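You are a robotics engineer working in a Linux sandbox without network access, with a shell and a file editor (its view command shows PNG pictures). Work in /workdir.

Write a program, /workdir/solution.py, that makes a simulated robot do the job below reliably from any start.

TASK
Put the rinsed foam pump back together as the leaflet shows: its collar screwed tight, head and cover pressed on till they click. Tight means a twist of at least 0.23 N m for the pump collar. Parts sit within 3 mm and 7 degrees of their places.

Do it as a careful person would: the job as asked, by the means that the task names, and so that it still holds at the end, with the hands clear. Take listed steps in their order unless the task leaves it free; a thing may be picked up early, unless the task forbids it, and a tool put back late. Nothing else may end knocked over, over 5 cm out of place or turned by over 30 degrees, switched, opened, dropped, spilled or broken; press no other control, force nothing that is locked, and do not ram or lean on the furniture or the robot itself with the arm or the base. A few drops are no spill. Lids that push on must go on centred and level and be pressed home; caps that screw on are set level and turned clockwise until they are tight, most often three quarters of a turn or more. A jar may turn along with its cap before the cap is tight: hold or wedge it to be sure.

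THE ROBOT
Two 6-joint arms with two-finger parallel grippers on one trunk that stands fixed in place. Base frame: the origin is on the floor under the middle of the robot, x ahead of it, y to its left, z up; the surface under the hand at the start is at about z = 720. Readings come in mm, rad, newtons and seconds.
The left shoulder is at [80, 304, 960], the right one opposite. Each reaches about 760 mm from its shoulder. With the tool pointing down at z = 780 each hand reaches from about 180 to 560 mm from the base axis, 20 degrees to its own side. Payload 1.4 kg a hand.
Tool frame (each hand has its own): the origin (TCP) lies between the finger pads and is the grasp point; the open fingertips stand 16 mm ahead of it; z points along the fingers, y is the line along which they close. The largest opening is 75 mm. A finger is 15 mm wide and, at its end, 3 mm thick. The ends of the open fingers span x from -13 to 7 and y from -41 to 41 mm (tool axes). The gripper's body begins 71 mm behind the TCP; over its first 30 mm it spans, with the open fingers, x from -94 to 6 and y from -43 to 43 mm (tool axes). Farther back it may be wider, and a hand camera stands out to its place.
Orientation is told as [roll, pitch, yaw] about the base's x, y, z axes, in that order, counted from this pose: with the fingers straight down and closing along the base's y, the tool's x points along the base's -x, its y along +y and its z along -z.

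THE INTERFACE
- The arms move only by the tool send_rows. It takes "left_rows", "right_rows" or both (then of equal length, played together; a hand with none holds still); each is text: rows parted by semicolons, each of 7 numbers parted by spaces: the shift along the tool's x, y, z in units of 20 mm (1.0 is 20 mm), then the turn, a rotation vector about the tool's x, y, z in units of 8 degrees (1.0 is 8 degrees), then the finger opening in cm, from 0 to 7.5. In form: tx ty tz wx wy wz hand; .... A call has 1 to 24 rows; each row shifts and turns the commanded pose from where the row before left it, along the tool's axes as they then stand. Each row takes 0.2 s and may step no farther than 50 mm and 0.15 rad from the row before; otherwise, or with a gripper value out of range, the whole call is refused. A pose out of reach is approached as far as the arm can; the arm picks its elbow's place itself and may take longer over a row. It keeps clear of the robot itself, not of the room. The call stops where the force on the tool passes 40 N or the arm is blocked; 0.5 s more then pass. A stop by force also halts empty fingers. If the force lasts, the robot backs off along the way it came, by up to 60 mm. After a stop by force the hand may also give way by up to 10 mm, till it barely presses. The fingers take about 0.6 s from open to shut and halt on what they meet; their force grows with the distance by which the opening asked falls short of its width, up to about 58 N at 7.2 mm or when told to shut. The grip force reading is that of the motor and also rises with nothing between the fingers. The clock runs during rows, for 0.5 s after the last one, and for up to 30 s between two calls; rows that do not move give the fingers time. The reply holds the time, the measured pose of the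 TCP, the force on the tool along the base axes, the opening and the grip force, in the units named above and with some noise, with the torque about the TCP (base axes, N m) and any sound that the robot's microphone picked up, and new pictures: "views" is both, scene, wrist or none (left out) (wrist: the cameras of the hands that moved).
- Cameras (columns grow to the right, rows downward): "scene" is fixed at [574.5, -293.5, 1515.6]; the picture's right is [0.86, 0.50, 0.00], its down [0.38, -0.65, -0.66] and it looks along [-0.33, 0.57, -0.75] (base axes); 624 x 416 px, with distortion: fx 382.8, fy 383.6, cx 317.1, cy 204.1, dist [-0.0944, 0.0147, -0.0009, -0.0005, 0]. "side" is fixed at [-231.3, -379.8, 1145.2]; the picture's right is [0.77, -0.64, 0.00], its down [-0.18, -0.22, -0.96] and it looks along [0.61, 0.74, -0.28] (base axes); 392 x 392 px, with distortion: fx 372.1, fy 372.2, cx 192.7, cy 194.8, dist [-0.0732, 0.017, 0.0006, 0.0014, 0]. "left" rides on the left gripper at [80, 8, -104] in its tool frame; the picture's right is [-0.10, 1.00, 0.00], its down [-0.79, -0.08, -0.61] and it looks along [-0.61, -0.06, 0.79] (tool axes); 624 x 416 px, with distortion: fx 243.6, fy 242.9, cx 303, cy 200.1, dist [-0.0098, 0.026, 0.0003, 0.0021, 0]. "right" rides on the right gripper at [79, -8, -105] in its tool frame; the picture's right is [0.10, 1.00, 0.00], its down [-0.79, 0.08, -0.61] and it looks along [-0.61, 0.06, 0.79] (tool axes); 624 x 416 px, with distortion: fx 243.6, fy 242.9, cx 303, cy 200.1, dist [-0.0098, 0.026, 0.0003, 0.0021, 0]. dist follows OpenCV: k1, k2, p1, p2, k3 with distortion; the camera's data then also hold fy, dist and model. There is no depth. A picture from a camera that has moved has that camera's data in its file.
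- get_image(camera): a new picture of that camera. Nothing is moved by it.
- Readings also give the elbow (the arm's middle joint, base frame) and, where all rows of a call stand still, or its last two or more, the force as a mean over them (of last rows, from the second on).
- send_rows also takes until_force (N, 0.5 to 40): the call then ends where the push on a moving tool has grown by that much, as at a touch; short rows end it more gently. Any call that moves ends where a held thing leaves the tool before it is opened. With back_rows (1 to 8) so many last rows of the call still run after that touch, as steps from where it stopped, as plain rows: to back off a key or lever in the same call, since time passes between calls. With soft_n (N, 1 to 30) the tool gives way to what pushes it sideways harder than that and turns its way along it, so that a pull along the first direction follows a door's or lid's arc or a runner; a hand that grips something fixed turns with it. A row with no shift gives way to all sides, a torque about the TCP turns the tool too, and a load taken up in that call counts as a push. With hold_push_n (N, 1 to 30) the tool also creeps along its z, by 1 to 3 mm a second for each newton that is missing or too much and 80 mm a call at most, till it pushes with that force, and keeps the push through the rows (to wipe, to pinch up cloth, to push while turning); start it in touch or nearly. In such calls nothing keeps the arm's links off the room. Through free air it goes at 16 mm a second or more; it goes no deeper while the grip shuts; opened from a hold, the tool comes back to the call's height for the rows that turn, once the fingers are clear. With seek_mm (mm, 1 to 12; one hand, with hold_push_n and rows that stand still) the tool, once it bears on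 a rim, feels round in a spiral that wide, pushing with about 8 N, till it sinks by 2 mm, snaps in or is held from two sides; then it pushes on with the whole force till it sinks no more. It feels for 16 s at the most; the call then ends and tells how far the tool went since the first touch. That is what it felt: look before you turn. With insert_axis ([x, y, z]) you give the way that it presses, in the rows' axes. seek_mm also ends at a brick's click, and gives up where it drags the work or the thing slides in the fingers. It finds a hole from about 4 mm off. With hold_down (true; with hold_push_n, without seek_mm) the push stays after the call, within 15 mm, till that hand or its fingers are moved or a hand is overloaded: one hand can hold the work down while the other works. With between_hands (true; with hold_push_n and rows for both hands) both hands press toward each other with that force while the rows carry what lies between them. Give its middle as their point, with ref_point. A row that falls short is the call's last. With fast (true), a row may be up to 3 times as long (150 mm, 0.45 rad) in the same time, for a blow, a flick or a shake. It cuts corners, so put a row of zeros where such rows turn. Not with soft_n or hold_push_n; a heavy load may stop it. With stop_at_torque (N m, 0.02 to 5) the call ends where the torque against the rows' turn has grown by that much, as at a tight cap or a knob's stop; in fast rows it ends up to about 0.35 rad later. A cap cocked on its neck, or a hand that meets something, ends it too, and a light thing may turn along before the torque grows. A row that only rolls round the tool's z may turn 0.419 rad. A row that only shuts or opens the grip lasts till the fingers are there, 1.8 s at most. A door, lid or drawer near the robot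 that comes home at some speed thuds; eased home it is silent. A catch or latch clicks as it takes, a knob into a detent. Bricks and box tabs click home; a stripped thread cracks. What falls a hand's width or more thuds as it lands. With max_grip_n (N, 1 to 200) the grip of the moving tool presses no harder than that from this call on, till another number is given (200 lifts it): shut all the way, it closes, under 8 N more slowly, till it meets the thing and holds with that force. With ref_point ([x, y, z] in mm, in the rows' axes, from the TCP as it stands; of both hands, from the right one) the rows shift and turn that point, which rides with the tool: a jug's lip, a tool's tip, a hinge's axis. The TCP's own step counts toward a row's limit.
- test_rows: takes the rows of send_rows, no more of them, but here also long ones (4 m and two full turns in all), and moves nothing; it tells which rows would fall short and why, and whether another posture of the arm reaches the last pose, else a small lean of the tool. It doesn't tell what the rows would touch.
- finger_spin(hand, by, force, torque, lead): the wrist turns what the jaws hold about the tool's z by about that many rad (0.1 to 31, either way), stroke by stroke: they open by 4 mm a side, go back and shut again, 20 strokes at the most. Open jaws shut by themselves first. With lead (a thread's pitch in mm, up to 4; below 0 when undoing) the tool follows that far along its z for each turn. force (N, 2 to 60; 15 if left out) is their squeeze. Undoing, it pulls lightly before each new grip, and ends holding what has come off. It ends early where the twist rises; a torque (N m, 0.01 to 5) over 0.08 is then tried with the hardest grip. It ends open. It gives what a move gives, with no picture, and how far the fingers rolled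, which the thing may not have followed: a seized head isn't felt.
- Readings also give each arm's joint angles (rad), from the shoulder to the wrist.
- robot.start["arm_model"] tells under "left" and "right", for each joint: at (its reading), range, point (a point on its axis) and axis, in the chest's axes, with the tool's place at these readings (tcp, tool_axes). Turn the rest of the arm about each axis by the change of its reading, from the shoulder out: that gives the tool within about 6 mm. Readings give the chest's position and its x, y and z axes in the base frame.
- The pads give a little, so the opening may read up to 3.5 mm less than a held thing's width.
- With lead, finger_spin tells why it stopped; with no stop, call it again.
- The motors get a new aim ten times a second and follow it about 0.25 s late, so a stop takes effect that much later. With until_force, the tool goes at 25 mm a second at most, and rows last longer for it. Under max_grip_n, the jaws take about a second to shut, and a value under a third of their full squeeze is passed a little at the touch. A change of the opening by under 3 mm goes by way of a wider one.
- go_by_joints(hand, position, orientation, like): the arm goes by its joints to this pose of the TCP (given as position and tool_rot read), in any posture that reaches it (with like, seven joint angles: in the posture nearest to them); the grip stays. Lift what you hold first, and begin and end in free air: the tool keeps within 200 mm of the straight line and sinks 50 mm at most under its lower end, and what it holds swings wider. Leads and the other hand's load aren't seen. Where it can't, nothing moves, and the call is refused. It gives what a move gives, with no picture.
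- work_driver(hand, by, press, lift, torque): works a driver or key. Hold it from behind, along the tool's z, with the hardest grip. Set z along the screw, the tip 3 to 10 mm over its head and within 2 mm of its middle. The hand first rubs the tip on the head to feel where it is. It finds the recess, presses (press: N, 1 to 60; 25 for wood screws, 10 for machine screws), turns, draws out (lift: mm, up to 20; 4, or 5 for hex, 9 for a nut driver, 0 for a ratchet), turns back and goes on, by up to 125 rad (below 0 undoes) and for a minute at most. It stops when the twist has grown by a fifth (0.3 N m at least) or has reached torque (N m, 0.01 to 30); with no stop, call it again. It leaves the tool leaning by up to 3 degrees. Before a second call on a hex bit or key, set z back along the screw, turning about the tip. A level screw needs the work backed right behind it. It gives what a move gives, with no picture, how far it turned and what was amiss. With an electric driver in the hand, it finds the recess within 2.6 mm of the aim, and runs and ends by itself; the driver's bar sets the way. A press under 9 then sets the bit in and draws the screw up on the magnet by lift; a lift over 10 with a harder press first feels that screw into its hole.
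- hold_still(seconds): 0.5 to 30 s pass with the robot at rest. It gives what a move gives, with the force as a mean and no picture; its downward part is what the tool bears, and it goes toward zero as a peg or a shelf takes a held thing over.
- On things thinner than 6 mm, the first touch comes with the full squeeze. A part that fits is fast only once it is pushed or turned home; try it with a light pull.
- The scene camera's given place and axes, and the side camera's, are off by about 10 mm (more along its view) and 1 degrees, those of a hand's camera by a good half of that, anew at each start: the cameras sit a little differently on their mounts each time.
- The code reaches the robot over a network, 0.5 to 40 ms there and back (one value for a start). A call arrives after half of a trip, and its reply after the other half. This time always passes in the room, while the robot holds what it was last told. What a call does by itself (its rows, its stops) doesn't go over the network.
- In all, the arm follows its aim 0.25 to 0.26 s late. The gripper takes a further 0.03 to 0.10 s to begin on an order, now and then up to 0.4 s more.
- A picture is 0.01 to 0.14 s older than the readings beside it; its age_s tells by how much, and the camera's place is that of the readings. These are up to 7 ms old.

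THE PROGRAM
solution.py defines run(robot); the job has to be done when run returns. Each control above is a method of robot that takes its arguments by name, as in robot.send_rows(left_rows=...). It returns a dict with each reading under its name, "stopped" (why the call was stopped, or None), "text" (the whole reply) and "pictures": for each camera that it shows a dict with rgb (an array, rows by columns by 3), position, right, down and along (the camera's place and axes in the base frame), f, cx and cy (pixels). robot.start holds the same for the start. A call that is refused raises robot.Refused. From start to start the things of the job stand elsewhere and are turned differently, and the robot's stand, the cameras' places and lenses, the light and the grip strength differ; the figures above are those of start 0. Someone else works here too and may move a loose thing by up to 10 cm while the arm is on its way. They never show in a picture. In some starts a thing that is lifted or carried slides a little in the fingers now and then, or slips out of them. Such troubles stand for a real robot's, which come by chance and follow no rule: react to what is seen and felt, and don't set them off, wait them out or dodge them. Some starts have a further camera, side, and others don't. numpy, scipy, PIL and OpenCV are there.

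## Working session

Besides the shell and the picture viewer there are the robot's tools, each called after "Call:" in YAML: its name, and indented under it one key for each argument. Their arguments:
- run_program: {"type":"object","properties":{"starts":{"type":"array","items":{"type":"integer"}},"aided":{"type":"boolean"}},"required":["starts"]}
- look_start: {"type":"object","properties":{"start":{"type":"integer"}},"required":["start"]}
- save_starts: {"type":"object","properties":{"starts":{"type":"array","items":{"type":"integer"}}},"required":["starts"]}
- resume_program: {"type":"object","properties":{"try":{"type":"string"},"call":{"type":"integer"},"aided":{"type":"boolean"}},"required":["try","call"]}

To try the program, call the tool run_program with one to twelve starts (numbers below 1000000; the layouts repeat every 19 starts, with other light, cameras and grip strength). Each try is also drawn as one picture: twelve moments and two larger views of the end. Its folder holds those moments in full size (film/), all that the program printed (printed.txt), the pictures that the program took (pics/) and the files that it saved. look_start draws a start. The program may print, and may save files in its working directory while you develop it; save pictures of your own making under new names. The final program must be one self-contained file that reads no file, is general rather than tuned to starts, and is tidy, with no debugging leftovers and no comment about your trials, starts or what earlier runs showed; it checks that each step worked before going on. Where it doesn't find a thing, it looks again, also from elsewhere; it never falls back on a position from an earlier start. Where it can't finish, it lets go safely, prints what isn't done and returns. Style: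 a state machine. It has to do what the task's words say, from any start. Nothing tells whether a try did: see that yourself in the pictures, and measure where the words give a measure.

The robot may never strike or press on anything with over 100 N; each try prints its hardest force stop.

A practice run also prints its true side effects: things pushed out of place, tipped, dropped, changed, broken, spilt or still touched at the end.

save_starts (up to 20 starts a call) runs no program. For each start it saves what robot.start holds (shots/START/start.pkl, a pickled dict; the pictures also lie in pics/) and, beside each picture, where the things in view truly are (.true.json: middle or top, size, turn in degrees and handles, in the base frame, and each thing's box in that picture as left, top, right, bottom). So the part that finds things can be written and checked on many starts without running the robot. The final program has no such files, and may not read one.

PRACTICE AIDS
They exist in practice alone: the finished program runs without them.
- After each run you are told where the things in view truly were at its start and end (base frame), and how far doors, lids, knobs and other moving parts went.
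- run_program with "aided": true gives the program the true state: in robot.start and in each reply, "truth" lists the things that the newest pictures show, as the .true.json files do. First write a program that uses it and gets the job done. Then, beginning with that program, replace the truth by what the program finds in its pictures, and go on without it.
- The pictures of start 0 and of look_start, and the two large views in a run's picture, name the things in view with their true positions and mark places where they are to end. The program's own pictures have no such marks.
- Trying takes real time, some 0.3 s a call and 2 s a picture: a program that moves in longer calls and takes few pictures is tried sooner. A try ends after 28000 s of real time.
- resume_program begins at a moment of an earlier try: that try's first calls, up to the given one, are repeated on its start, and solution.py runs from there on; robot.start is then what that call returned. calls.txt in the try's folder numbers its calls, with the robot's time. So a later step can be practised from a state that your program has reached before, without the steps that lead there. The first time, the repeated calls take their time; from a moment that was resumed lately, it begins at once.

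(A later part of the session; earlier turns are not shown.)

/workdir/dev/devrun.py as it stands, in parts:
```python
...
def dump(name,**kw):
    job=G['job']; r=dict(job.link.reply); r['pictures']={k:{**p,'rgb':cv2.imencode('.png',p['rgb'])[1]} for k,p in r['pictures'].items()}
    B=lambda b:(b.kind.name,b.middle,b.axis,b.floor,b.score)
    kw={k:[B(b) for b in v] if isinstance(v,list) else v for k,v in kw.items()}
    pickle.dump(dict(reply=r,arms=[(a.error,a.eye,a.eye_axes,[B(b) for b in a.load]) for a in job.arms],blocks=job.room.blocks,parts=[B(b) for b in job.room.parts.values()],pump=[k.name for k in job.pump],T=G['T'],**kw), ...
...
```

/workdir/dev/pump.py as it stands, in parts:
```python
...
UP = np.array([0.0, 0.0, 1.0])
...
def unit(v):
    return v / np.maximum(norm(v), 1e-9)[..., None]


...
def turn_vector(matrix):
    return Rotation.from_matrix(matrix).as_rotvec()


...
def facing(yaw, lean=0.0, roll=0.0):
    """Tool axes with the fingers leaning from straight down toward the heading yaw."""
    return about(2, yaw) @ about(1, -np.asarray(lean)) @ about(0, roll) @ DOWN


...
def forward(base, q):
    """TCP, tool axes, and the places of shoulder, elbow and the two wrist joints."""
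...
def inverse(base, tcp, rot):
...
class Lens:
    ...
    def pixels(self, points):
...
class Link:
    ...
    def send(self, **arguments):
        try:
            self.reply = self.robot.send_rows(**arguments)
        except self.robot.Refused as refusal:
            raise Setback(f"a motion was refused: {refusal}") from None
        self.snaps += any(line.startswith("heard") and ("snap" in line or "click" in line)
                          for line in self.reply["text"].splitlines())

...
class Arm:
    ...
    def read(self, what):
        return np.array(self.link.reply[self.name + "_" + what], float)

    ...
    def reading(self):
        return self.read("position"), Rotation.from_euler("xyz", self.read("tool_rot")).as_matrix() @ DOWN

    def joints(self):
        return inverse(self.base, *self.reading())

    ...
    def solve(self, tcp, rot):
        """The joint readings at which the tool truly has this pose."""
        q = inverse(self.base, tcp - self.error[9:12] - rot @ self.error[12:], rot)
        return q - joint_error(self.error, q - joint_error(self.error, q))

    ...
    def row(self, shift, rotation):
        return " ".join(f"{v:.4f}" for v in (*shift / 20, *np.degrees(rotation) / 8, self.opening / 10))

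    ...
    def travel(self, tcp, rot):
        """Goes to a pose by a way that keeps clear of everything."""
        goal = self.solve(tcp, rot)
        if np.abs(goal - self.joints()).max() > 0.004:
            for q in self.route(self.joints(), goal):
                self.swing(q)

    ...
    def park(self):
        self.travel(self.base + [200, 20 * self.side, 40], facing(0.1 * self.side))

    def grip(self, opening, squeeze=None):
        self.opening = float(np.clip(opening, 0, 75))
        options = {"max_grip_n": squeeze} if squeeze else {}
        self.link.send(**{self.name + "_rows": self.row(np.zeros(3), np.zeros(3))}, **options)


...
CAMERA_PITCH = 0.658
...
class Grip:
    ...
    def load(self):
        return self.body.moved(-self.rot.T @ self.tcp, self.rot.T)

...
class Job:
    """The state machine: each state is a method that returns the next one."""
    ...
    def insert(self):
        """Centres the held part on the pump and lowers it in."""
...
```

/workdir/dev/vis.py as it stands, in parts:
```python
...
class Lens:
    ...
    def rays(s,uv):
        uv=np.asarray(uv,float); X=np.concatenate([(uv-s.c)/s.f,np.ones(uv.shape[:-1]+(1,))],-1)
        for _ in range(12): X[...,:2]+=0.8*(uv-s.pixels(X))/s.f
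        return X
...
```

View /tmp/m.png

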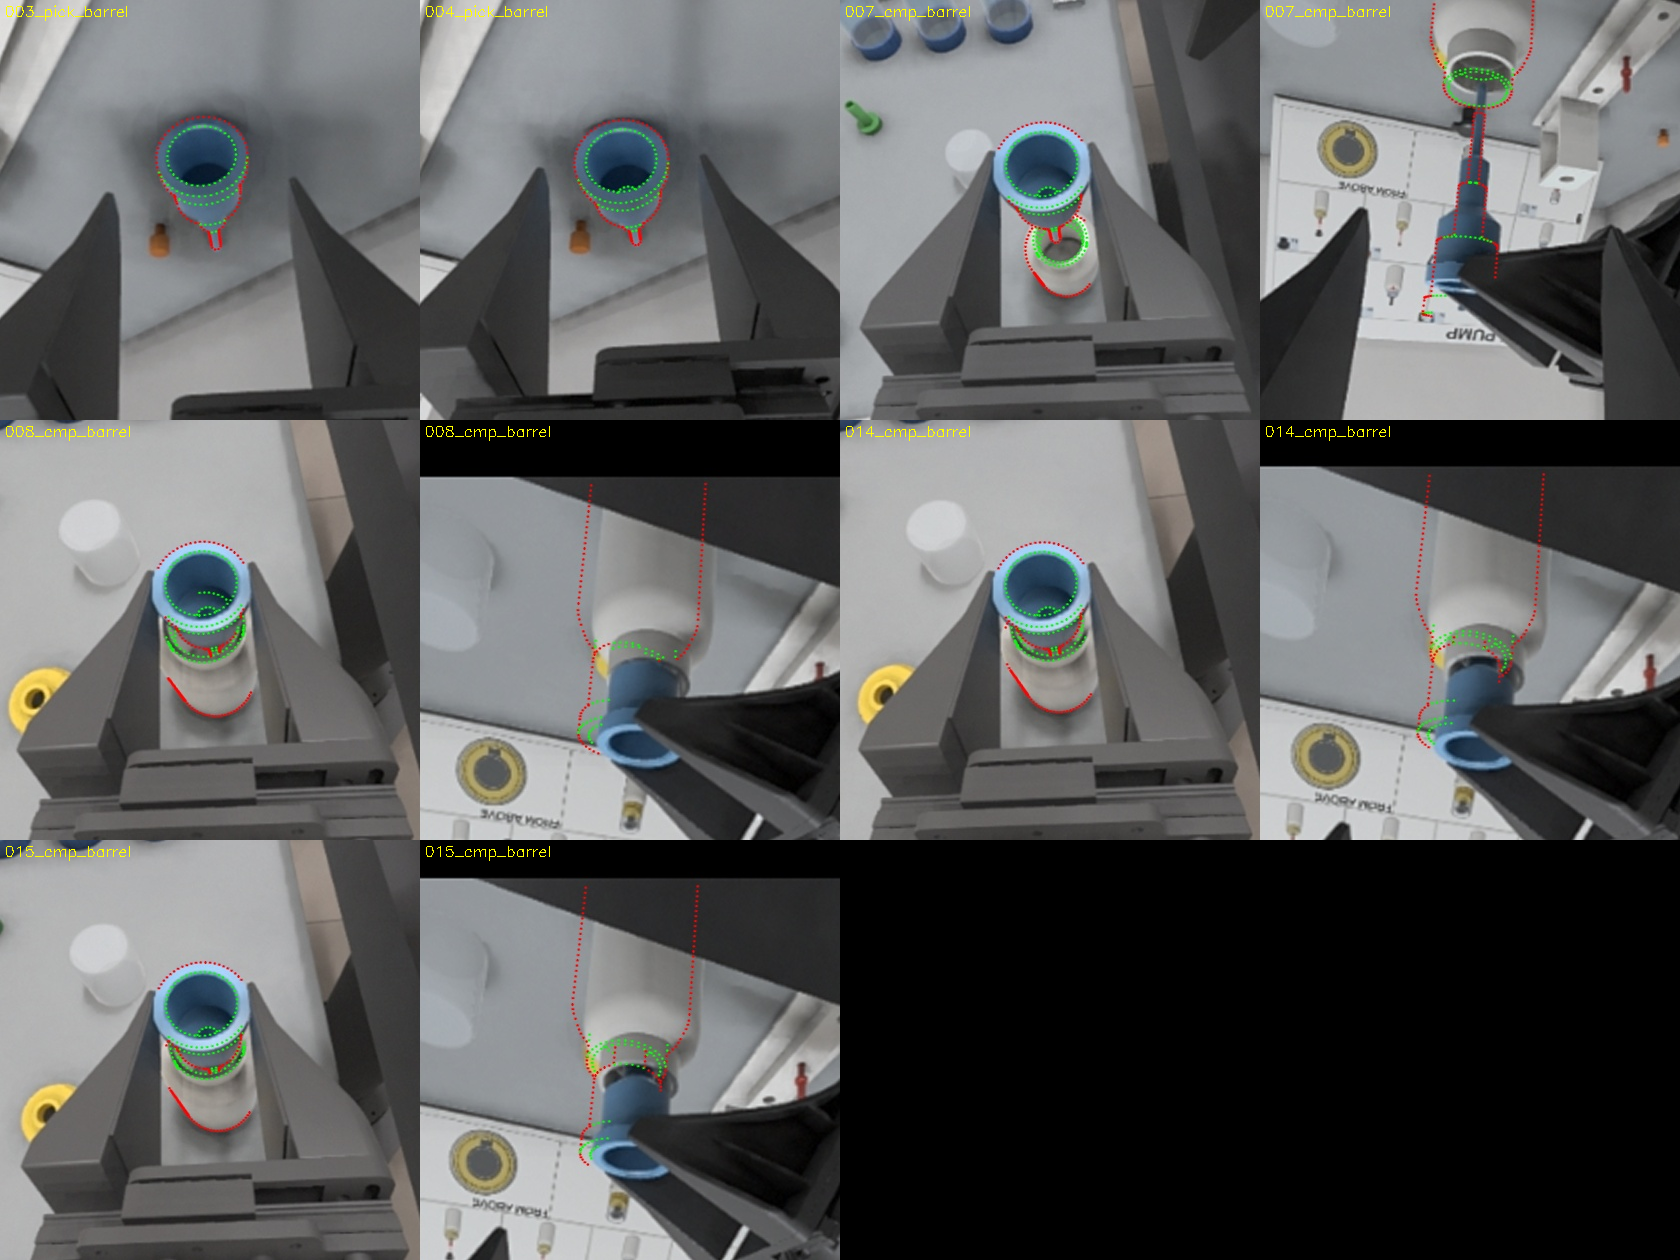

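```bash
cd /workdir/runs/028_start2; ls; ls pics | head -5; sed -n 205,240p calls.txt | cut -c1-260; nproc; uptime
```

```text
calls.txt
film
film.png
ov
pics
printed.txt
solution.py
000_left.json
000_left.png
000_right.json
000_right.png
000_scene.json
205 305.2 s send_rows
206 305.9 s send_rows
207 307.7 s send_rows
208 308.5 s send_rows
209 309.2 s send_rows
210 310.0 s send_rows
211 310.8 s send_rows
212 311.5 s send_rows
213 312.3 s send_rows
214 313.0 s send_rows
215 314.5 s send_rows
216 315.2 s send_rows
217 316.1 s send_rows
218 316.9 s send_rows
219 317.6 s send_rows
220 318.4 s send_rows
221 319.1 s send_rows
222 319.9 s send_rows
223 321.1 s send_rows
224 321.9 s send_rows
225 322.6 s send_rows
226 323.4 s send_rows
227 324.1 s send_rows
228 324.9 s send_rows
229 325.7 s send_rows
230 326.4 s send_rows
231 327.6 s send_rows
232 328.4 s send_rows
233 329.2 s send_rows
234 329.9 s send_rows
235 330.7 s send_rows
236 331.4 s send_rows
237 332.2 s send_rows
238 332.9 s send_rows
239 334.2 s send_rows
240 335.1 s send_rows
2
 20:02:50 up  3:16,  0 users,  load average: 0.02, 0.08, 0.27
```

```bash
cd /workdir; cat > solution.py <<'E'
import sys,time,pickle; sys.path.insert(0,'/workdir/dev')
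from pump import *
def run(robot):
    job=Job(robot); a=job.arms[0]; out=[]; cmd=list(a.reading()); T={'plain':[], 'pic':[], 'long':[]}
    def go(q,pic=False,n=1):
        q0=inverse(a.base,*cmd); rows=[]
        for f in np.linspace(0,1,n+1)[1:]:
            t,R,_=forward(a.base,q0+f*(q-q0)); rows.append(a.row(cmd[1].T@(t-cmd[0]),turn_vector(cmd[1].T@R))); cmd[:]=t,R
        t0=time.time(); job.link.send(left_rows=';'.join(rows),**({'views':'wrist'} if pic else {})); T['pic' if pic else 'plain' if n==1 else 'long'].append(time.time()-t0)
        r=job.link.reply; out.append((q.copy(),a.joints(),a.read('ft_force'),a.read('joint angles'),r['pictures']['left'] if pic else None))
    job.arms[1].park()
    for pose in (([330,150,880.],facing(-0.3)),([330,150,880.],facing(0.1,1.1))):
        q=a.solve(np.array(pose[0]),pose[1]); go(q,n=22); go(q,True)
        st=np.array([.002,.002,.002,.004,.004,.004])
        for k,s in enumerate([1]*8+[-1]*16+[1]*12):
            q=q+s*st; go(q,k%3==2 and pose[1][2,2]<-0.9)
        rng=np.random.default_rng(1)
        for k in range(24): q=q+rng.normal(0,2,6)*st; go(q)
    pickle.dump((out,a.eye,a.eye_axes),open('fine.pkl','wb')); print({k:np.mean(v).round(2) for k,v in T.items()})
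E
```

```text
(no output)
```

Call:
run_program:
  starts: [2,17,21,43]
  aided: true

```text
start 2: the program ran to its end; ended at 107 s after 125 calls; force stops 0; side effects: none; picture: runs/029_start2/film.png
truly, at the start (base frame, mm): pump bottle middle [386.0, 217.0, 779.0], turned 45.0 degrees; pump barrel middle [270.0, 161.0, 732.0], turned 179.0 degrees; pump spring middle [469.0, 184.0, 738.0], turned 3.0 degrees; valve pin middle [350.0, 364.0, 748.0], turned -80.0 degrees; pump piston middle [472.0, 104.0, 743.0], turned 70.0 degrees; foam mesh middle [485.0, 232.0, 730.0], turned -112.0 degrees; pump collar middle [388.0, 67.0, 735.0], turned 160.0 degrees; pump head middle [334.0, -25.0, 734.0], turned -24.0 degrees; pump cover middle [260.0, 59.0, 747.0], turned 68.0 degrees; filter housing middle [305.0, -145.0, 785.0], turned -90.0 degrees; filter housing middle [393.0, -145.0, 785.0], turned -90.0 degrees; parts holder middle [394.0, 372.0, 762.0], turned -80.0 degrees; sediment cartridge middle [305.0, -240.0, 777.0], turned -90.0 degrees; drip grid middle [227.0, -200.0, 733.0], turned -90.0 degrees; filter housing middle [481.0, -145.0, 785.0], turned -90.0 degrees; carbon cartridge middle [393.0, -240.0, 777.0], turned -90.0 degrees
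truly, at the end (base frame, mm): pump bottle middle [386.0, 217.0, 779.0], turned 45.0 degrees; pump barrel middle [270.0, 161.0, 732.0], turned 179.0 degrees; pump spring middle [469.0, 184.0, 738.0], turned 3.0 degrees; valve pin middle [350.0, 364.0, 748.0], turned -80.0 degrees; pump piston middle [472.0, 104.0, 743.0], turned 70.0 degrees; foam mesh middle [485.0, 232.0, 730.0], turned -112.0 degrees; pump collar middle [388.0, 67.0, 735.0], turned 160.0 degrees; pump head middle [334.0, -25.0, 734.0], turned -24.0 degrees; pump cover middle [260.0, 59.0, 747.0], turned 68.0 degrees; sediment cartridge middle [305.0, -240.0, 777.0], turned -90.0 degrees; seal ring middle [245.0, -352.0, 734.0], turned -90.0 degrees; carbon cartridge middle [393.0, -240.0, 777.0], turned -90.0 degrees; parts holder middle [394.0, 372.0, 762.0], turned -80.0 degrees; filter housing middle [305.0, -145.0, 785.0], turned -90.0 degrees; seal ring middle [245.0, -440.0, 734.0], turned -90.0 degrees; drip grid middle [227.0, -200.0, 733.0], turned -90.0 degrees
{'plain': np.float64(1.17), 'pic': np.float64(2.27), 'long': np.float64(3.82)}

start 17: the program ran to its end; ended at 105 s after 125 calls; force stops 0; side effects: none; picture: runs/029_start17/film.png
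truly, at the start (base frame, mm): pump bottle middle [296.0, 210.0, 779.0], turned 71.0 degrees; pump barrel middle [406.0, 444.0, 732.0], turned -48.0 degrees; pump spring middle [228.0, 423.0, 738.0], turned -150.0 degrees; valve pin middle [332.0, 310.0, 748.0], turned -87.0 degrees; pump piston middle [479.0, -18.0, 743.0], turned 152.0 degrees; foam mesh middle [448.0, 440.0, 730.0], turned 50.0 degrees; pump collar middle [383.0, 180.0, 735.0], turned 96.0 degrees; pump head middle [496.0, 212.0, 734.0], turned -9.0 degrees; pump cover middle [344.0, 58.0, 747.0], turned -173.0 degrees; filter housing middle [305.0, -145.0, 785.0], turned -90.0 degrees; filter housing middle [393.0, -145.0, 785.0], turned -90.0 degrees; parts holder middle [377.0, 313.0, 762.0], turned -87.0 degrees; sediment cartridge middle [305.0, -240.0, 777.0], turned -90.0 degrees; filter housing middle [481.0, -145.0, 785.0], turned -90.0 degrees; drip grid middle [227.0, -200.0, 733.0], turned -90.0 degrees; carbon cartridge middle [393.0, -240.0, 777.0], turned -90.0 degrees
truly, at the end (base frame, mm): pump bottle middle [296.0, 210.0, 779.0], turned 71.0 degrees; pump barrel middle [406.0, 444.0, 732.0], turned -48.0 degrees; pump spring middle [228.0, 423.0, 738.0], turned -150.0 degrees; valve pin middle [332.0, 310.0, 748.0], turned -87.0 degrees; pump piston middle [479.0, -18.0, 743.0], turned 152.0 degrees; foam mesh middle [448.0, 440.0, 730.0], turned 50.0 degrees; pump collar middle [383.0, 180.0, 735.0], turned 96.0 degrees; pump head middle [496.0, 212.0, 734.0], turned -9.0 degrees; pump cover middle [344.0, 58.0, 747.0], turned -173.0 degrees; parts holder middle [377.0, 313.0, 762.0], turned -87.0 degrees; sediment cartridge middle [305.0, -240.0, 777.0], turned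 -90.0 degrees; seal ring middle [245.0, -352.0, 734.0], turned -90.0 degrees; carbon cartridge middle [393.0, -240.0, 777.0], turned -90.0 degrees; filter housing middle [305.0, -145.0, 785.0], turned -90.0 degrees; seal ring middle [245.0, -440.0, 734.0], turned -90.0 degrees; drip grid middle [227.0, -200.0, 733.0], turned -90.0 degrees
{'plain': np.float64(1.2), 'pic': np.float64(1.96), 'long': np.float64(3.38)}

start 21: the program ran to its end; ended at 103 s after 125 calls; force stops 0; side effects: none; picture: runs/029_start21/film.png
truly, at the start (base frame, mm): pump bottle middle [386.0, 217.0, 779.0], turned 45.0 degrees; pump barrel middle [270.0, 161.0, 732.0], turned 179.0 degrees; pump spring middle [469.0, 184.0, 738.0], turned 3.0 degrees; valve pin middle [350.0, 364.0, 748.0], turned -80.0 degrees; pump piston middle [472.0, 104.0, 743.0], turned 70.0 degrees; foam mesh middle [485.0, 232.0, 730.0], turned -112.0 degrees; pump collar middle [388.0, 67.0, 735.0], turned 160.0 degrees; pump head middle [334.0, -25.0, 734.0], turned -24.0 degrees; pump cover middle [260.0, 59.0, 747.0], turned 68.0 degrees; filter housing middle [305.0, -145.0, 785.0], turned -90.0 degrees; filter housing middle [393.0, -145.0, 785.0], turned -90.0 degrees; parts holder middle [394.0, 372.0, 762.0], turned -80.0 degrees; sediment cartridge middle [305.0, -240.0, 777.0], turned -90.0 degrees; filter housing middle [481.0, -145.0, 785.0], turned -90.0 degrees; drip grid middle [227.0, -200.0, 733.0], turned -90.0 degrees; carbon cartridge middle [393.0, -240.0, 777.0], turned -90.0 degrees
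truly, at the end (base frame, mm): pump bottle middle [386.0, 217.0, 779.0], turned 45.0 degrees; pump barrel middle [270.0, 161.0, 732.0], turned 179.0 degrees; pump spring middle [469.0, 184.0, 738.0], turned 3.0 degrees; valve pin middle [350.0, 364.0, 748.0], turned -80.0 degrees; pump piston middle [472.0, 104.0, 743.0], turned 70.0 degrees; foam mesh middle [485.0, 232.0, 730.0], turned -112.0 degrees; pump collar middle [388.0, 67.0, 735.0], turned 160.0 degrees; pump head middle [334.0, -25.0, 734.0], turned -24.0 degrees; pump cover middle [260.0, 59.0, 747.0], turned 68.0 degrees; sediment cartridge middle [305.0, -240.0, 777.0], turned -90.0 degrees; seal ring middle [245.0, -352.0, 734.0], turned -90.0 degrees; carbon cartridge middle [393.0, -240.0, 777.0], turned -90.0 degrees; parts holder middle [394.0, 372.0, 762.0], turned -80.0 degrees; filter housing middle [305.0, -145.0, 785.0], turned -90.0 degrees; seal ring middle [245.0, -440.0, 734.0], turned -90.0 degrees; drip grid middle [227.0, -200.0, 733.0], turned -90.0 degrees
{'plain': np.float64(1.22), 'pic': np.float64(2.12), 'long': np.float64(3.02)}

start 43: the program ran to its end; ended at 102 s after 125 calls; force stops 0; side effects: none; picture: runs/029_start43/film.png
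truly, at the start (base frame, mm): pump bottle middle [270.0, 229.0, 779.0], turned 5.0 degrees; pump barrel middle [377.0, 280.0, 734.0], turned 44.0 degrees; pump spring middle [412.0, 426.0, 738.0], turned 44.0 degrees; valve pin middle [267.0, 331.0, 748.0], turned -87.0 degrees; pump piston middle [431.0, 77.0, 743.0], turned 46.0 degrees; foam mesh middle [492.0, 165.0, 730.0], turned -135.0 degrees; pump collar middle [385.0, -60.0, 735.0], turned -146.0 degrees; pump head middle [409.0, 19.0, 734.0], turned 38.0 degrees; pump cover middle [369.0, 153.0, 747.0], turned 101.0 degrees; sediment cartridge middle [305.0, -240.0, 777.0], turned -90.0 degrees; carbon cartridge middle [393.0, -240.0, 777.0], turned -90.0 degrees; seal ring middle [245.0, -352.0, 734.0], turned -90.0 degrees; parts holder middle [312.0, 333.0, 762.0], turned -87.0 degrees; seal ring middle [245.0, -440.0, 734.0], turned -90.0 degrees; seal rest middle [245.0, -440.0, 726.0], turned -90.0 degrees; water filter base middle [410.0, -440.0, 750.0], turned -90.0 degrees
truly, at the end (base frame, mm): pump bottle middle [270.0, 229.0, 779.0], turned 5.0 degrees; pump barrel middle [377.0, 280.0, 734.0], turned 44.0 degrees; pump piston middle [431.0, 77.0, 743.0], turned 46.0 degrees; foam mesh middle [492.0, 165.0, 730.0], turned -135.0 degrees; pump collar middle [385.0, -60.0, 735.0], turned -146.0 degrees; pump head middle [409.0, 19.0, 734.0], turned 38.0 degrees; pump cover middle [369.0, 153.0, 747.0], turned 101.0 degrees; parts holder middle [312.0, 333.0, 762.0], turned -87.0 degrees; sediment cartridge middle [305.0, -240.0, 777.0], turned -90.0 degrees; seal ring middle [245.0, -352.0, 734.0], turned -90.0 degrees; carbon cartridge middle [393.0, -240.0, 777.0], turned -90.0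 degrees; filter housing middle [305.0, -145.0, 785.0], turned -90.0 degrees; seal ring middle [245.0, -440.0, 734.0], turned -90.0 degrees; leaflet middle [631.0, 213.0, 853.0], turned -89.0 degrees; drip grid middle [227.0, -200.0, 733.0], turned -90.0 degrees; seal rest middle [245.0, -440.0, 726.0], turned -90.0 degrees
{'plain': np.float64(1.21), 'pic': np.float64(1.92), 'long': np.float64(4.16)}
```

```bash
cd /workdir; cat > dev/t_fine.py <<'E'
import pickle,numpy as np,cv2,glob
def plot(series,w=420,h=200,label=''):
    im=np.full((h,w,3),255,np.uint8); lo=min(s.min() for s in series); hi=max(s.max() for s in series)
    for s,c in zip(series,[(0,0,255),(255,0,0),(0,150,0),(0,0,0)]):
        p=np.c_[np.linspace(5,w-5,len(s)),h-5-(s-lo)/(hi-lo+1e-9)*(h-10)].astype(np.int32); cv2.polylines(im,[p],False,c,1,cv2.LINE_AA)
    cv2.putText(im,'%s %.1f..%.1f'%(label,lo,hi),(4,14),0,0.45,(0,0,0)); return im
if __name__=='__main__':
  rows=[]
  fs=sorted(glob.glob('/workdir/runs/029*/fine.pkl'))
  for j in range(6):
    r=[]
    for f in fs:
        out=pickle.load(open(f,'rb'))[0][:62]; C=np.array([o[0] for o in out]); Q=np.array([o[1] for o in out])
        r.append(plot([1000*(C[:,j]-C[0,j]),1000*(Q[:,j]-C[0,j])],label='j%d'%j))
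    rows.append(np.hstack(r))
  cv2.imwrite('/tmp/m.png',np.vstack(rows))
E
python3 dev/t_fine.py
```

```text
(no output)
```

View /tmp/m.png

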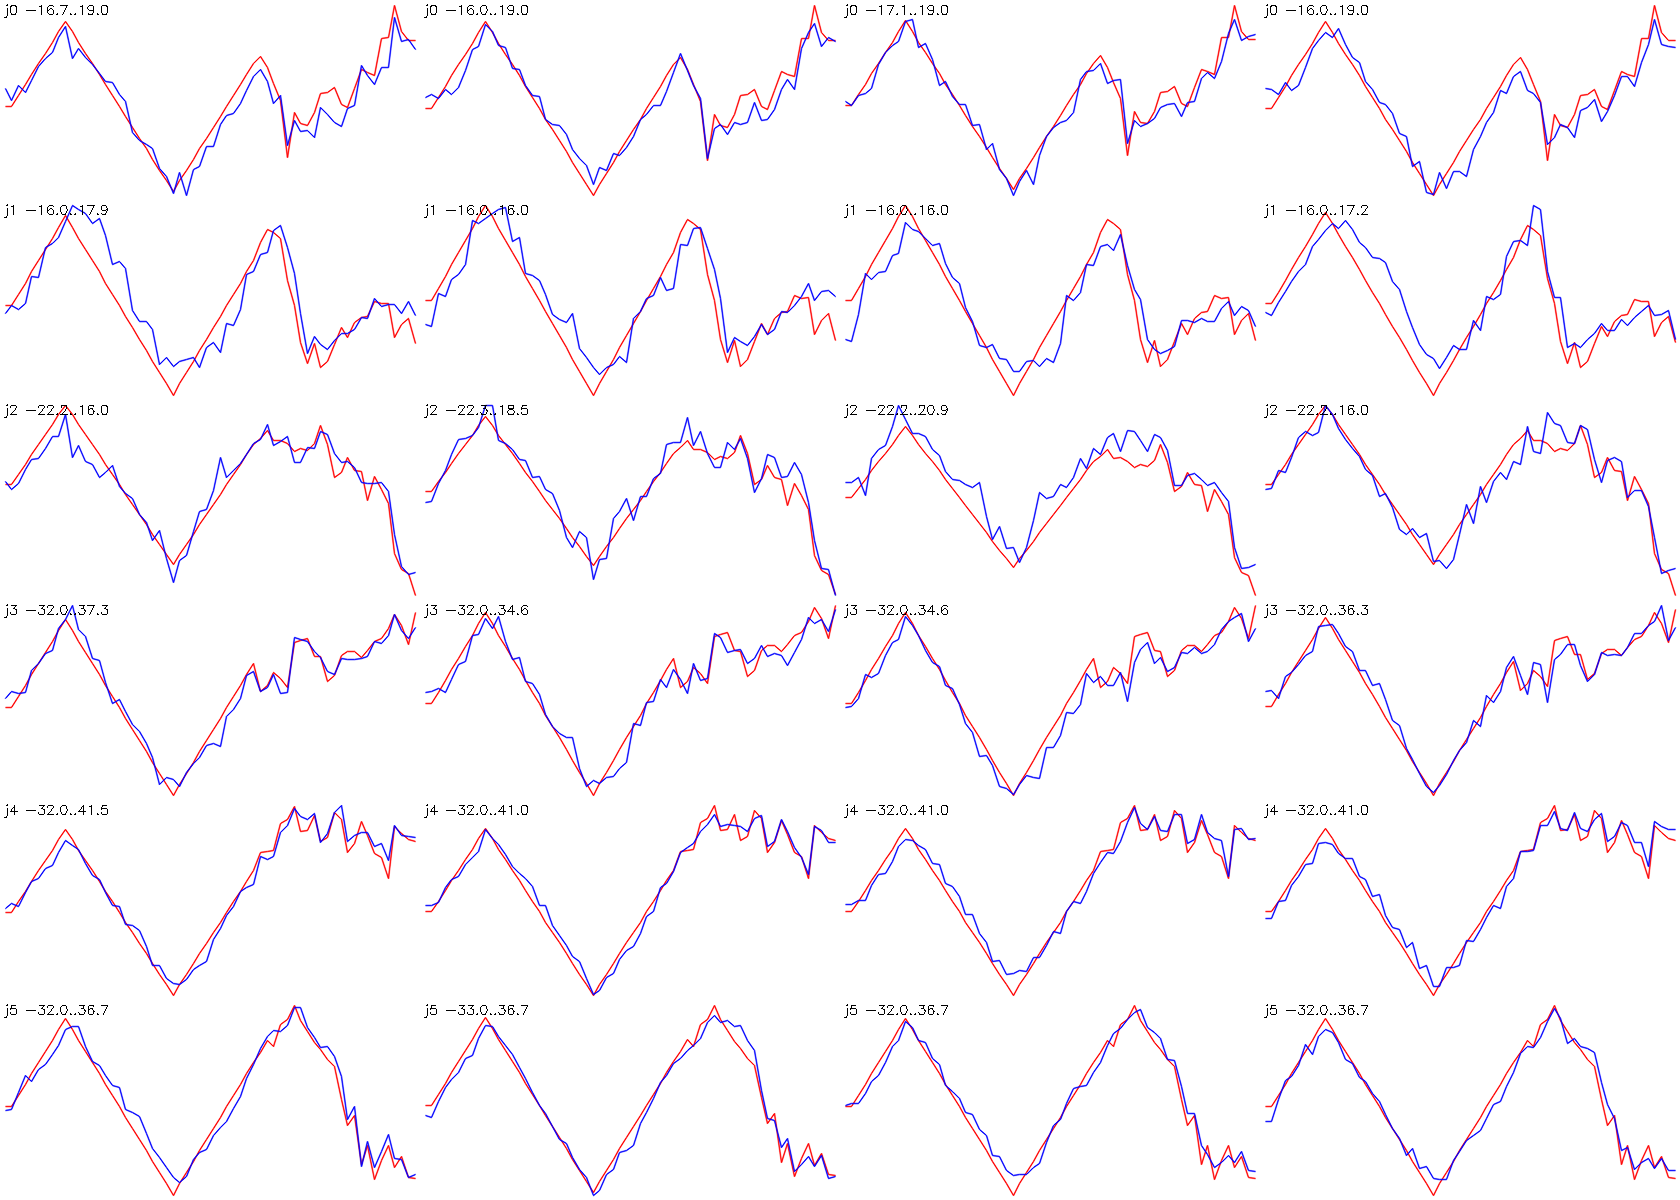

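```bash
cd /workdir/dev; cat > t_fine2.py <<'E'
from t_fine import *; from pump import *
np.set_printoptions(suppress=True,linewidth=200,precision=2)
base=np.array([60,300,960.]); fs=sorted(glob.glob('/workdir/runs/029*/fine.pkl')); rows=[]
for f in fs:
    out,eye,axes=pickle.load(open(f,'rb')); C=np.array([o[0] for o in out]); Q=np.array([o[1] for o in out]); r=[]
    E=forward(base,Q)[0]-forward(base,C)[0]; F=np.array([o[2] for o in out])
    for sl in (slice(0,62),slice(62,124)):
        r.append(plot(list(E[sl].T),label='err xyz')); r.append(plot(list(F[sl].T),label='F'))
        print(f[-20:],'step sd',np.diff(E[sl],axis=0).std(0),'rest change',E[sl][1]-E[sl][0],'joint step sd',1000*np.diff((Q-C)[sl],axis=0).std(0))
    rows.append(np.hstack(r))
    P=[o for o in out if o[4] is not None and abs(o[1][3]-out[1][1][3])<0.2]; g=lambda o:o[4]['rgb'].astype(np.float32).mean(2)
    # picture check: track table features, compare with prediction by readings
    p0=cv2.goodFeaturesToTrack(g(P[0])[:230],60,0.03,10); L=Lens(P[0][4]); t,R,_=forward(base,P[0][1]); rays=np.array([R@axes@L.ray(p) for p in p0[:,0].astype(float)]); e=t+R@eye; X=e+rays*((735-e[2])/rays[:,2])[:,None]; res=[]
    for o in P[1:]:
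        p1,ok,_=cv2.calcOpticalFlowPyrLK(g(P[0]).astype(np.uint8),g(o).astype(np.uint8),p0,None); t,R,_=forward(base,o[1]); res.append(np.median(p1[:,0]-L.pixels((X-t-R@eye)@R@axes),0))
    print('  px residual',np.array(res).T)
cv2.imwrite('/tmp/m.png',np.vstack(rows))
E
python3 t_fine2.py
```

```text
029_start17/fine.pkl step sd [0.74 0.72 0.71] rest change [-0.4 -0.3 -0. ] joint step sd [2.2  2.45 2.62 3.51 2.8  2.86]
029_start17/fine.pkl step sd [0.63 0.77 0.68] rest change [-0.   0.  -0.1] joint step sd [3.19 2.89 2.97 7.21 4.32 3.96]
  px residual [[ 1.7   2.52  0.66 -0.15  0.22 -1.01 -1.88 -2.93  0.95  0.77  2.06  2.45]
 [-0.77 -0.89 -0.31 -0.35 -0.3   0.43  0.92  1.46 -0.54 -0.48 -0.97 -1.36]]
/029_start2/fine.pkl step sd [0.65 0.72 0.67] rest change [0.  0.2 0.1] joint step sd [1.71 2.46 2.83 4.26 2.69 2.56]
/029_start2/fine.pkl step sd [0.59 0.72 0.73] rest change [ 0.1  0.2 -0.1] joint step sd [2.55 2.53 2.62 6.59 3.45 3.49]
  px residual [[  0.95   2.06   1.4    0.08  -0.42  -0.62  -0.81 -10.94   0.81   1.47   2.11   1.73]
 [ -0.26  -0.66  -0.36   0.62   0.08  -0.2    0.01   3.61   1.36  -0.06  -0.49   0.1 ]]
029_start21/fine.pkl step sd [0.79 0.64 0.73] rest change [-0.2 -0.2  0.1] joint step sd [2.21 2.31 2.95 3.83 2.97 3.3 ]
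029_start21/fine.pkl step sd [0.6  0.75 0.82] rest change [0.1 0.1 0. ] joint step sd [2.52 2.34 2.46 6.85 3.73 3.74]
  px residual [[ 1.91  1.47  1.39 -0.43 -0.64 -1.   -1.42 -1.66  0.06  1.23  1.5   1.82]
 [ 0.2   0.02  0.4   0.58  0.16  0.4   0.65  0.88 -0.13 -0.01 -0.12  0.1 ]]
029_start43/fine.pkl step sd [0.76 0.66 0.81] rest change [-0.1 -0.   0.1] joint step sd [2.21 2.42 2.89 3.97 3.14 3.24]
029_start43/fine.pkl step sd [0.56 0.9  0.79] rest change [ 0.   0.1 -0.1] joint step sd [2.79 3.09 2.87 7.45 4.69 3.99]
  px residual [[ 2.19  3.35  2.38  0.25  0.39 -0.19 -0.54 -2.3   0.4   1.74  2.4   2.05]
 [-1.11 -0.9  -0.85 -0.23 -0.18  0.41  0.21  1.23  0.48 -0.18 -0.25 -1.09]]
```

View /tmp/m.png

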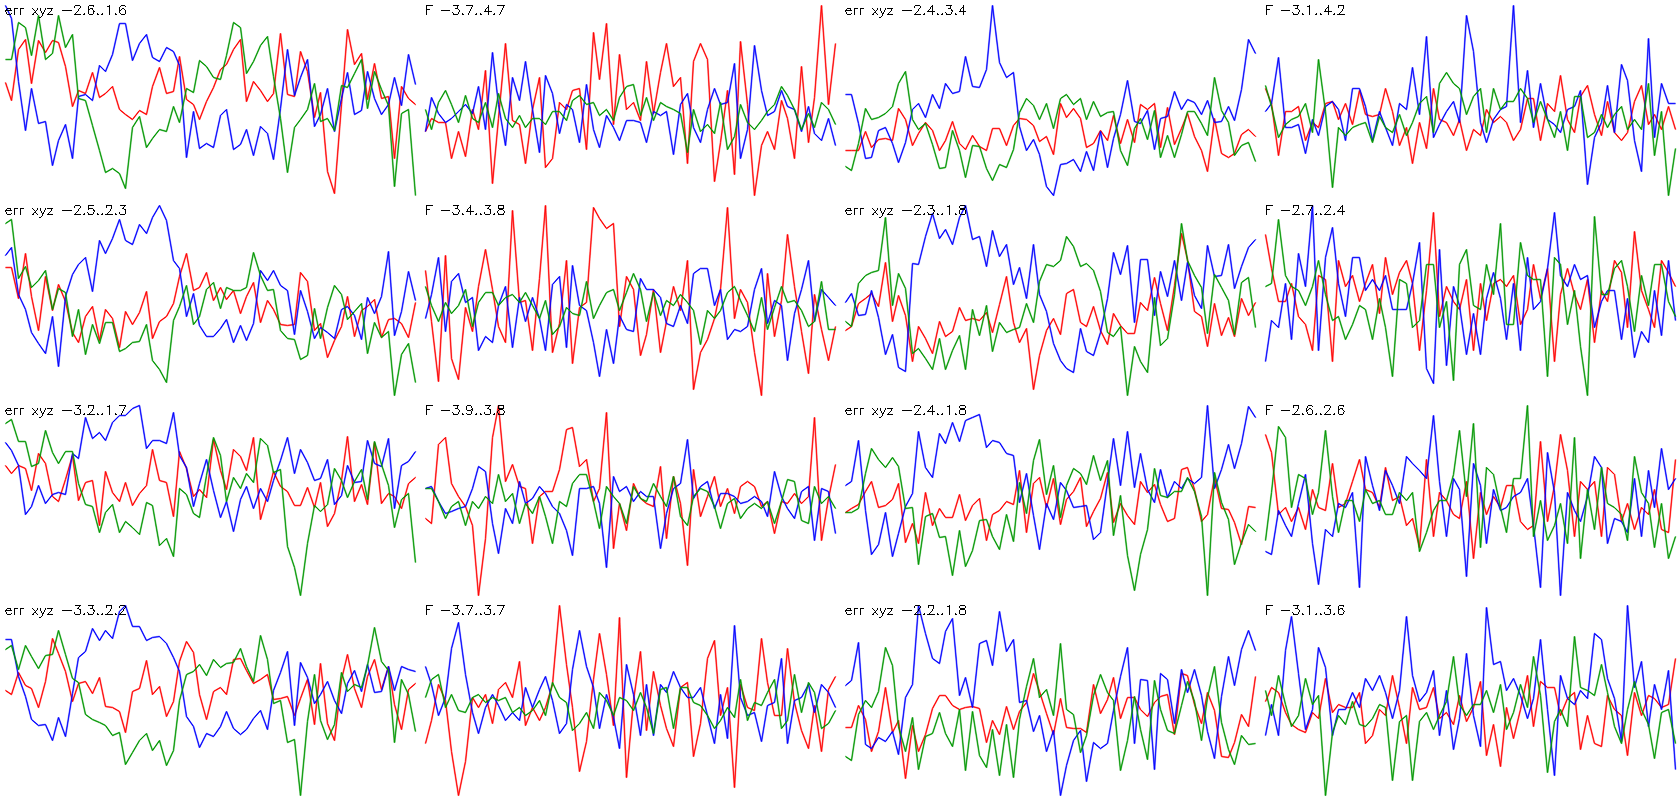

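```bash
cd /workdir; cat > solution.py <<'E'
import sys,time,pickle; sys.path.insert(0,'/workdir/dev')
from pump import *
def run(robot):
    job=Job(robot); a,b=job.arms; res=[]
    a.grip(0); b.park(); P=np.array([330,150,900.]); R=facing(-0.3); a.travel(P,R)
    for head in (1.3,0.35):
        sight=np.array([np.cos(head),np.sin(head),-0.1]); rot=facing(head,np.pi/2-0.1+0.3-CAMERA_PITCH); eye=P-UP*5-185*sight; b.travel(eye-rot@b.eye,rot)
        side=np.cross(UP,unit(sight)); out=[]; cmd=np.zeros(3); rng=np.random.default_rng(2)
        steps=[(0,0,1)]*2+[(0.5,0,1)]*6+[(-0.5,0,1)]*8+[(0.02,0,1)]*4+[(0,0,1)]*2+[(0,-1,1)]*6+[(2,0,1),(-2,0,1),(2,0,4),(-2,0,4),(1,0,1),(-1,0,1),(1,0,4),(-1,0,4),(0,8,2),(0,-4,4),(0,-4,4),(0,8,2),(0,-4,4),(0,-4,4)]
        for h,v,n in steps:
            d=h*side+v*UP; cmd=cmd+d; Rr=a.reading()[1]
            job.link.send(left_rows=';'.join([a.row(Rr.T@d/n,np.zeros(3))]*n),right_rows=';'.join([b.row(np.zeros(3),np.zeros(3))]*n),views='wrist')
            r=job.link.reply; out.append((cmd,a.reading(),b.reading(),{k:r['pictures'][k] for k in ('left','right')}))
        res.append((side,out))
    pickle.dump((res,b.eye,b.eye_axes),open('fine.pkl','wb'))
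E
```

```text
(no output)
```

Call:
run_program:
  starts: [2,17]
  aided: true

```text
start 2: the program ran to its end; ended at 92 s after 90 calls; force stops 0; side effects: none; picture: runs/030_start2/film.png
truly, at the start (base frame, mm): pump bottle middle [386.0, 217.0, 779.0], turned 45.0 degrees; pump barrel middle [270.0, 161.0, 732.0], turned 179.0 degrees; pump spring middle [469.0, 184.0, 738.0], turned 3.0 degrees; valve pin middle [350.0, 364.0, 748.0], turned -80.0 degrees; pump piston middle [472.0, 104.0, 743.0], turned 70.0 degrees; foam mesh middle [485.0, 232.0, 730.0], turned -112.0 degrees; pump collar middle [388.0, 67.0, 735.0], turned 160.0 degrees; pump head middle [334.0, -25.0, 734.0], turned -24.0 degrees; pump cover middle [260.0, 59.0, 747.0], turned 68.0 degrees; filter housing middle [305.0, -145.0, 785.0], turned -90.0 degrees; filter housing middle [393.0, -145.0, 785.0], turned -90.0 degrees; parts holder middle [394.0, 372.0, 762.0], turned -80.0 degrees; sediment cartridge middle [305.0, -240.0, 777.0], turned -90.0 degrees; drip grid middle [227.0, -200.0, 733.0], turned -90.0 degrees; filter housing middle [481.0, -145.0, 785.0], turned -90.0 degrees; carbon cartridge middle [393.0, -240.0, 777.0], turned -90.0 degrees
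truly, at the end (base frame, mm): pump bottle middle [386.0, 217.0, 779.0], turned 45.0 degrees; pump barrel middle [270.0, 161.0, 732.0], turned 179.0 degrees; pump spring middle [469.0, 184.0, 738.0], turned 3.0 degrees; valve pin middle [350.0, 364.0, 748.0], turned -80.0 degrees; pump piston middle [472.0, 104.0, 743.0], turned 70.0 degrees; foam mesh middle [485.0, 232.0, 730.0], turned -112.0 degrees; pump collar middle [388.0, 67.0, 735.0], turned 160.0 degrees; pump head middle [334.0, -25.0, 734.0], turned -24.0 degrees; pump cover middle [260.0, 59.0, 747.0], turned 68.0 degrees; parts holder middle [394.0, 372.0, 762.0], turned -80.0 degrees; filter housing middle [305.0, -145.0, 785.0], turned -90.0 degrees; filter housing middle [393.0, -145.0, 785.0], turned -90.0 degrees; leaflet middle [633.0, 306.0, 853.0], turned -88.0 degrees; filter housing middle [481.0, -145.0, 785.0], turned -90.0 degrees; drip grid middle [227.0, -200.0, 733.0], turned -90.0 degrees; sediment cartridge middle [305.0, -240.0, 777.0], turned -90.0 degrees

start 17: the program ran to its end; ended at 91 s after 90 calls; force stops 0; side effects: none; picture: runs/030_start17/film.png
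truly, at the start (base frame, mm): pump bottle middle [296.0, 210.0, 779.0], turned 71.0 degrees; pump barrel middle [406.0, 444.0, 732.0], turned -48.0 degrees; pump spring middle [228.0, 423.0, 738.0], turned -150.0 degrees; valve pin middle [332.0, 310.0, 748.0], turned -87.0 degrees; pump piston middle [479.0, -18.0, 743.0], turned 152.0 degrees; foam mesh middle [448.0, 440.0, 730.0], turned 50.0 degrees; pump collar middle [383.0, 180.0, 735.0], turned 96.0 degrees; pump head middle [496.0, 212.0, 734.0], turned -9.0 degrees; pump cover middle [344.0, 58.0, 747.0], turned -173.0 degrees; filter housing middle [305.0, -145.0, 785.0], turned -90.0 degrees; filter housing middle [393.0, -145.0, 785.0], turned -90.0 degrees; parts holder middle [377.0, 313.0, 762.0], turned -87.0 degrees; sediment cartridge middle [305.0, -240.0, 777.0], turned -90.0 degrees; filter housing middle [481.0, -145.0, 785.0], turned -90.0 degrees; drip grid middle [227.0, -200.0, 733.0], turned -90.0 degrees; carbon cartridge middle [393.0, -240.0, 777.0], turned -90.0 degrees
truly, at the end (base frame, mm): pump bottle middle [296.0, 210.0, 779.0], turned 71.0 degrees; pump barrel middle [406.0, 444.0, 732.0], turned -48.0 degrees; pump spring middle [228.0, 423.0, 738.0], turned -150.0 degrees; valve pin middle [332.0, 310.0, 748.0], turned -87.0 degrees; pump piston middle [479.0, -18.0, 743.0], turned 152.0 degrees; foam mesh middle [448.0, 440.0, 730.0], turned 50.0 degrees; pump collar middle [383.0, 180.0, 735.0], turned 96.0 degrees; pump head middle [496.0, 212.0, 734.0], turned -9.0 degrees; pump cover middle [344.0, 58.0, 747.0], turned -173.0 degrees; parts holder middle [377.0, 313.0, 762.0], turned -87.0 degrees; leaflet middle [642.0, 210.0, 853.0], turned -90.0 degrees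; filter housing middle [305.0, -145.0, 785.0], turned -90.0 degrees; filter housing middle [393.0, -145.0, 785.0], turned -90.0 degrees; filter housing middle [481.0, -145.0, 785.0], turned -90.0 degrees; drip grid middle [227.0, -200.0, 733.0], turned -90.0 degrees; sediment cartridge middle [305.0, -240.0, 777.0], turned -90.0 degrees
```

```bash
cd /workdir/dev; cat > t_fine3.py <<'E'
from t_fine import *; from pump import *
np.set_printoptions(suppress=True,linewidth=200,precision=2)
rows=[]
for f in sorted(glob.glob('/workdir/runs/030*/fine.pkl')):
  res,eye,axes=pickle.load(open(f,'rb'))
  for side,out in res:
    g=lambda o:o[3]['right']['rgb'].astype(np.float32).mean(2); L=Lens(out[0][3]['right']); t,R=out[0][2]; tip=out[0][1][0]+out[0][1][1]@[0,0,12]
    pr=lambda p:L.pixels((p-t-R@eye)@R@axes); u=pr(tip); g0=g(out[0])
    ys,xs=np.nonzero(g0<0.45*np.median(g0)); d=np.hypot(xs-u[0],ys-u[1]); near=d<45; down=unit(pr(tip-UP)-u); k=((np.c_[xs,ys][near])@down).argmax(); c=np.c_[xs,ys][near][k]-6*down; c=c.astype(int)
    tm=g0[c[1]-11:c[1]+12,c[0]-11:c[0]+12]; J=np.c_[pr(tip+side)-u,pr(tip+UP)-u]; T=[]
    for o in out:
        m=cv2.matchTemplate(g(o)[c[1]-31:c[1]+32,c[0]-31:c[0]+32],tm,cv2.TM_SQDIFF); m=cv2.resize(m,None,fx=20,fy=20,interpolation=cv2.INTER_CUBIC); p=(np.array(cv2.minMaxLoc(m)[2])+0.5)/20-0.5-20; T.append(np.linalg.solve(J,p))
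    T=np.array(T); A=np.c_[side,UP]; C=np.array([o[0] for o in out])@A; Q=(np.array([o[1][0]+o[1][1]@[0,0,12] for o in out])-tip)@A
    crop=cv2.resize(out[0][3]['right']['rgb'][c[1]-40:c[1]+40,c[0]-40:c[0]+40,::-1],(260,260))
    rows.append(np.hstack([plot([C[:,k],Q[:,k],T[:,k]],700,260,'hv'[k]) for k in (0,1)]+[crop])); print(np.diff(Q-C,axis=0).std(0),np.diff(T-C,axis=0).std(0),np.diff(T-Q,axis=0).std(0), np.array([o[2][0] for o in out]).std(0))
cv2.imwrite('/tmp/m.png',np.vstack(rows))
E
python3 t_fine3.py
```

```text
[0.76 1.03] [0.65 1.21] [0.21 0.31] [0.07 0.11 0.08]
[0.59 1.07] [0.75 2.19] [0.69 1.41] [0.13 0.28 0.2 ]
[0.83 1.09] [0.74 1.18] [0.22 0.2 ] [0.1  0.08 0.29]
[0.74 1.59] [0.83 2.67] [0.52 1.35] [1.14 0.22 0.8 ]
```

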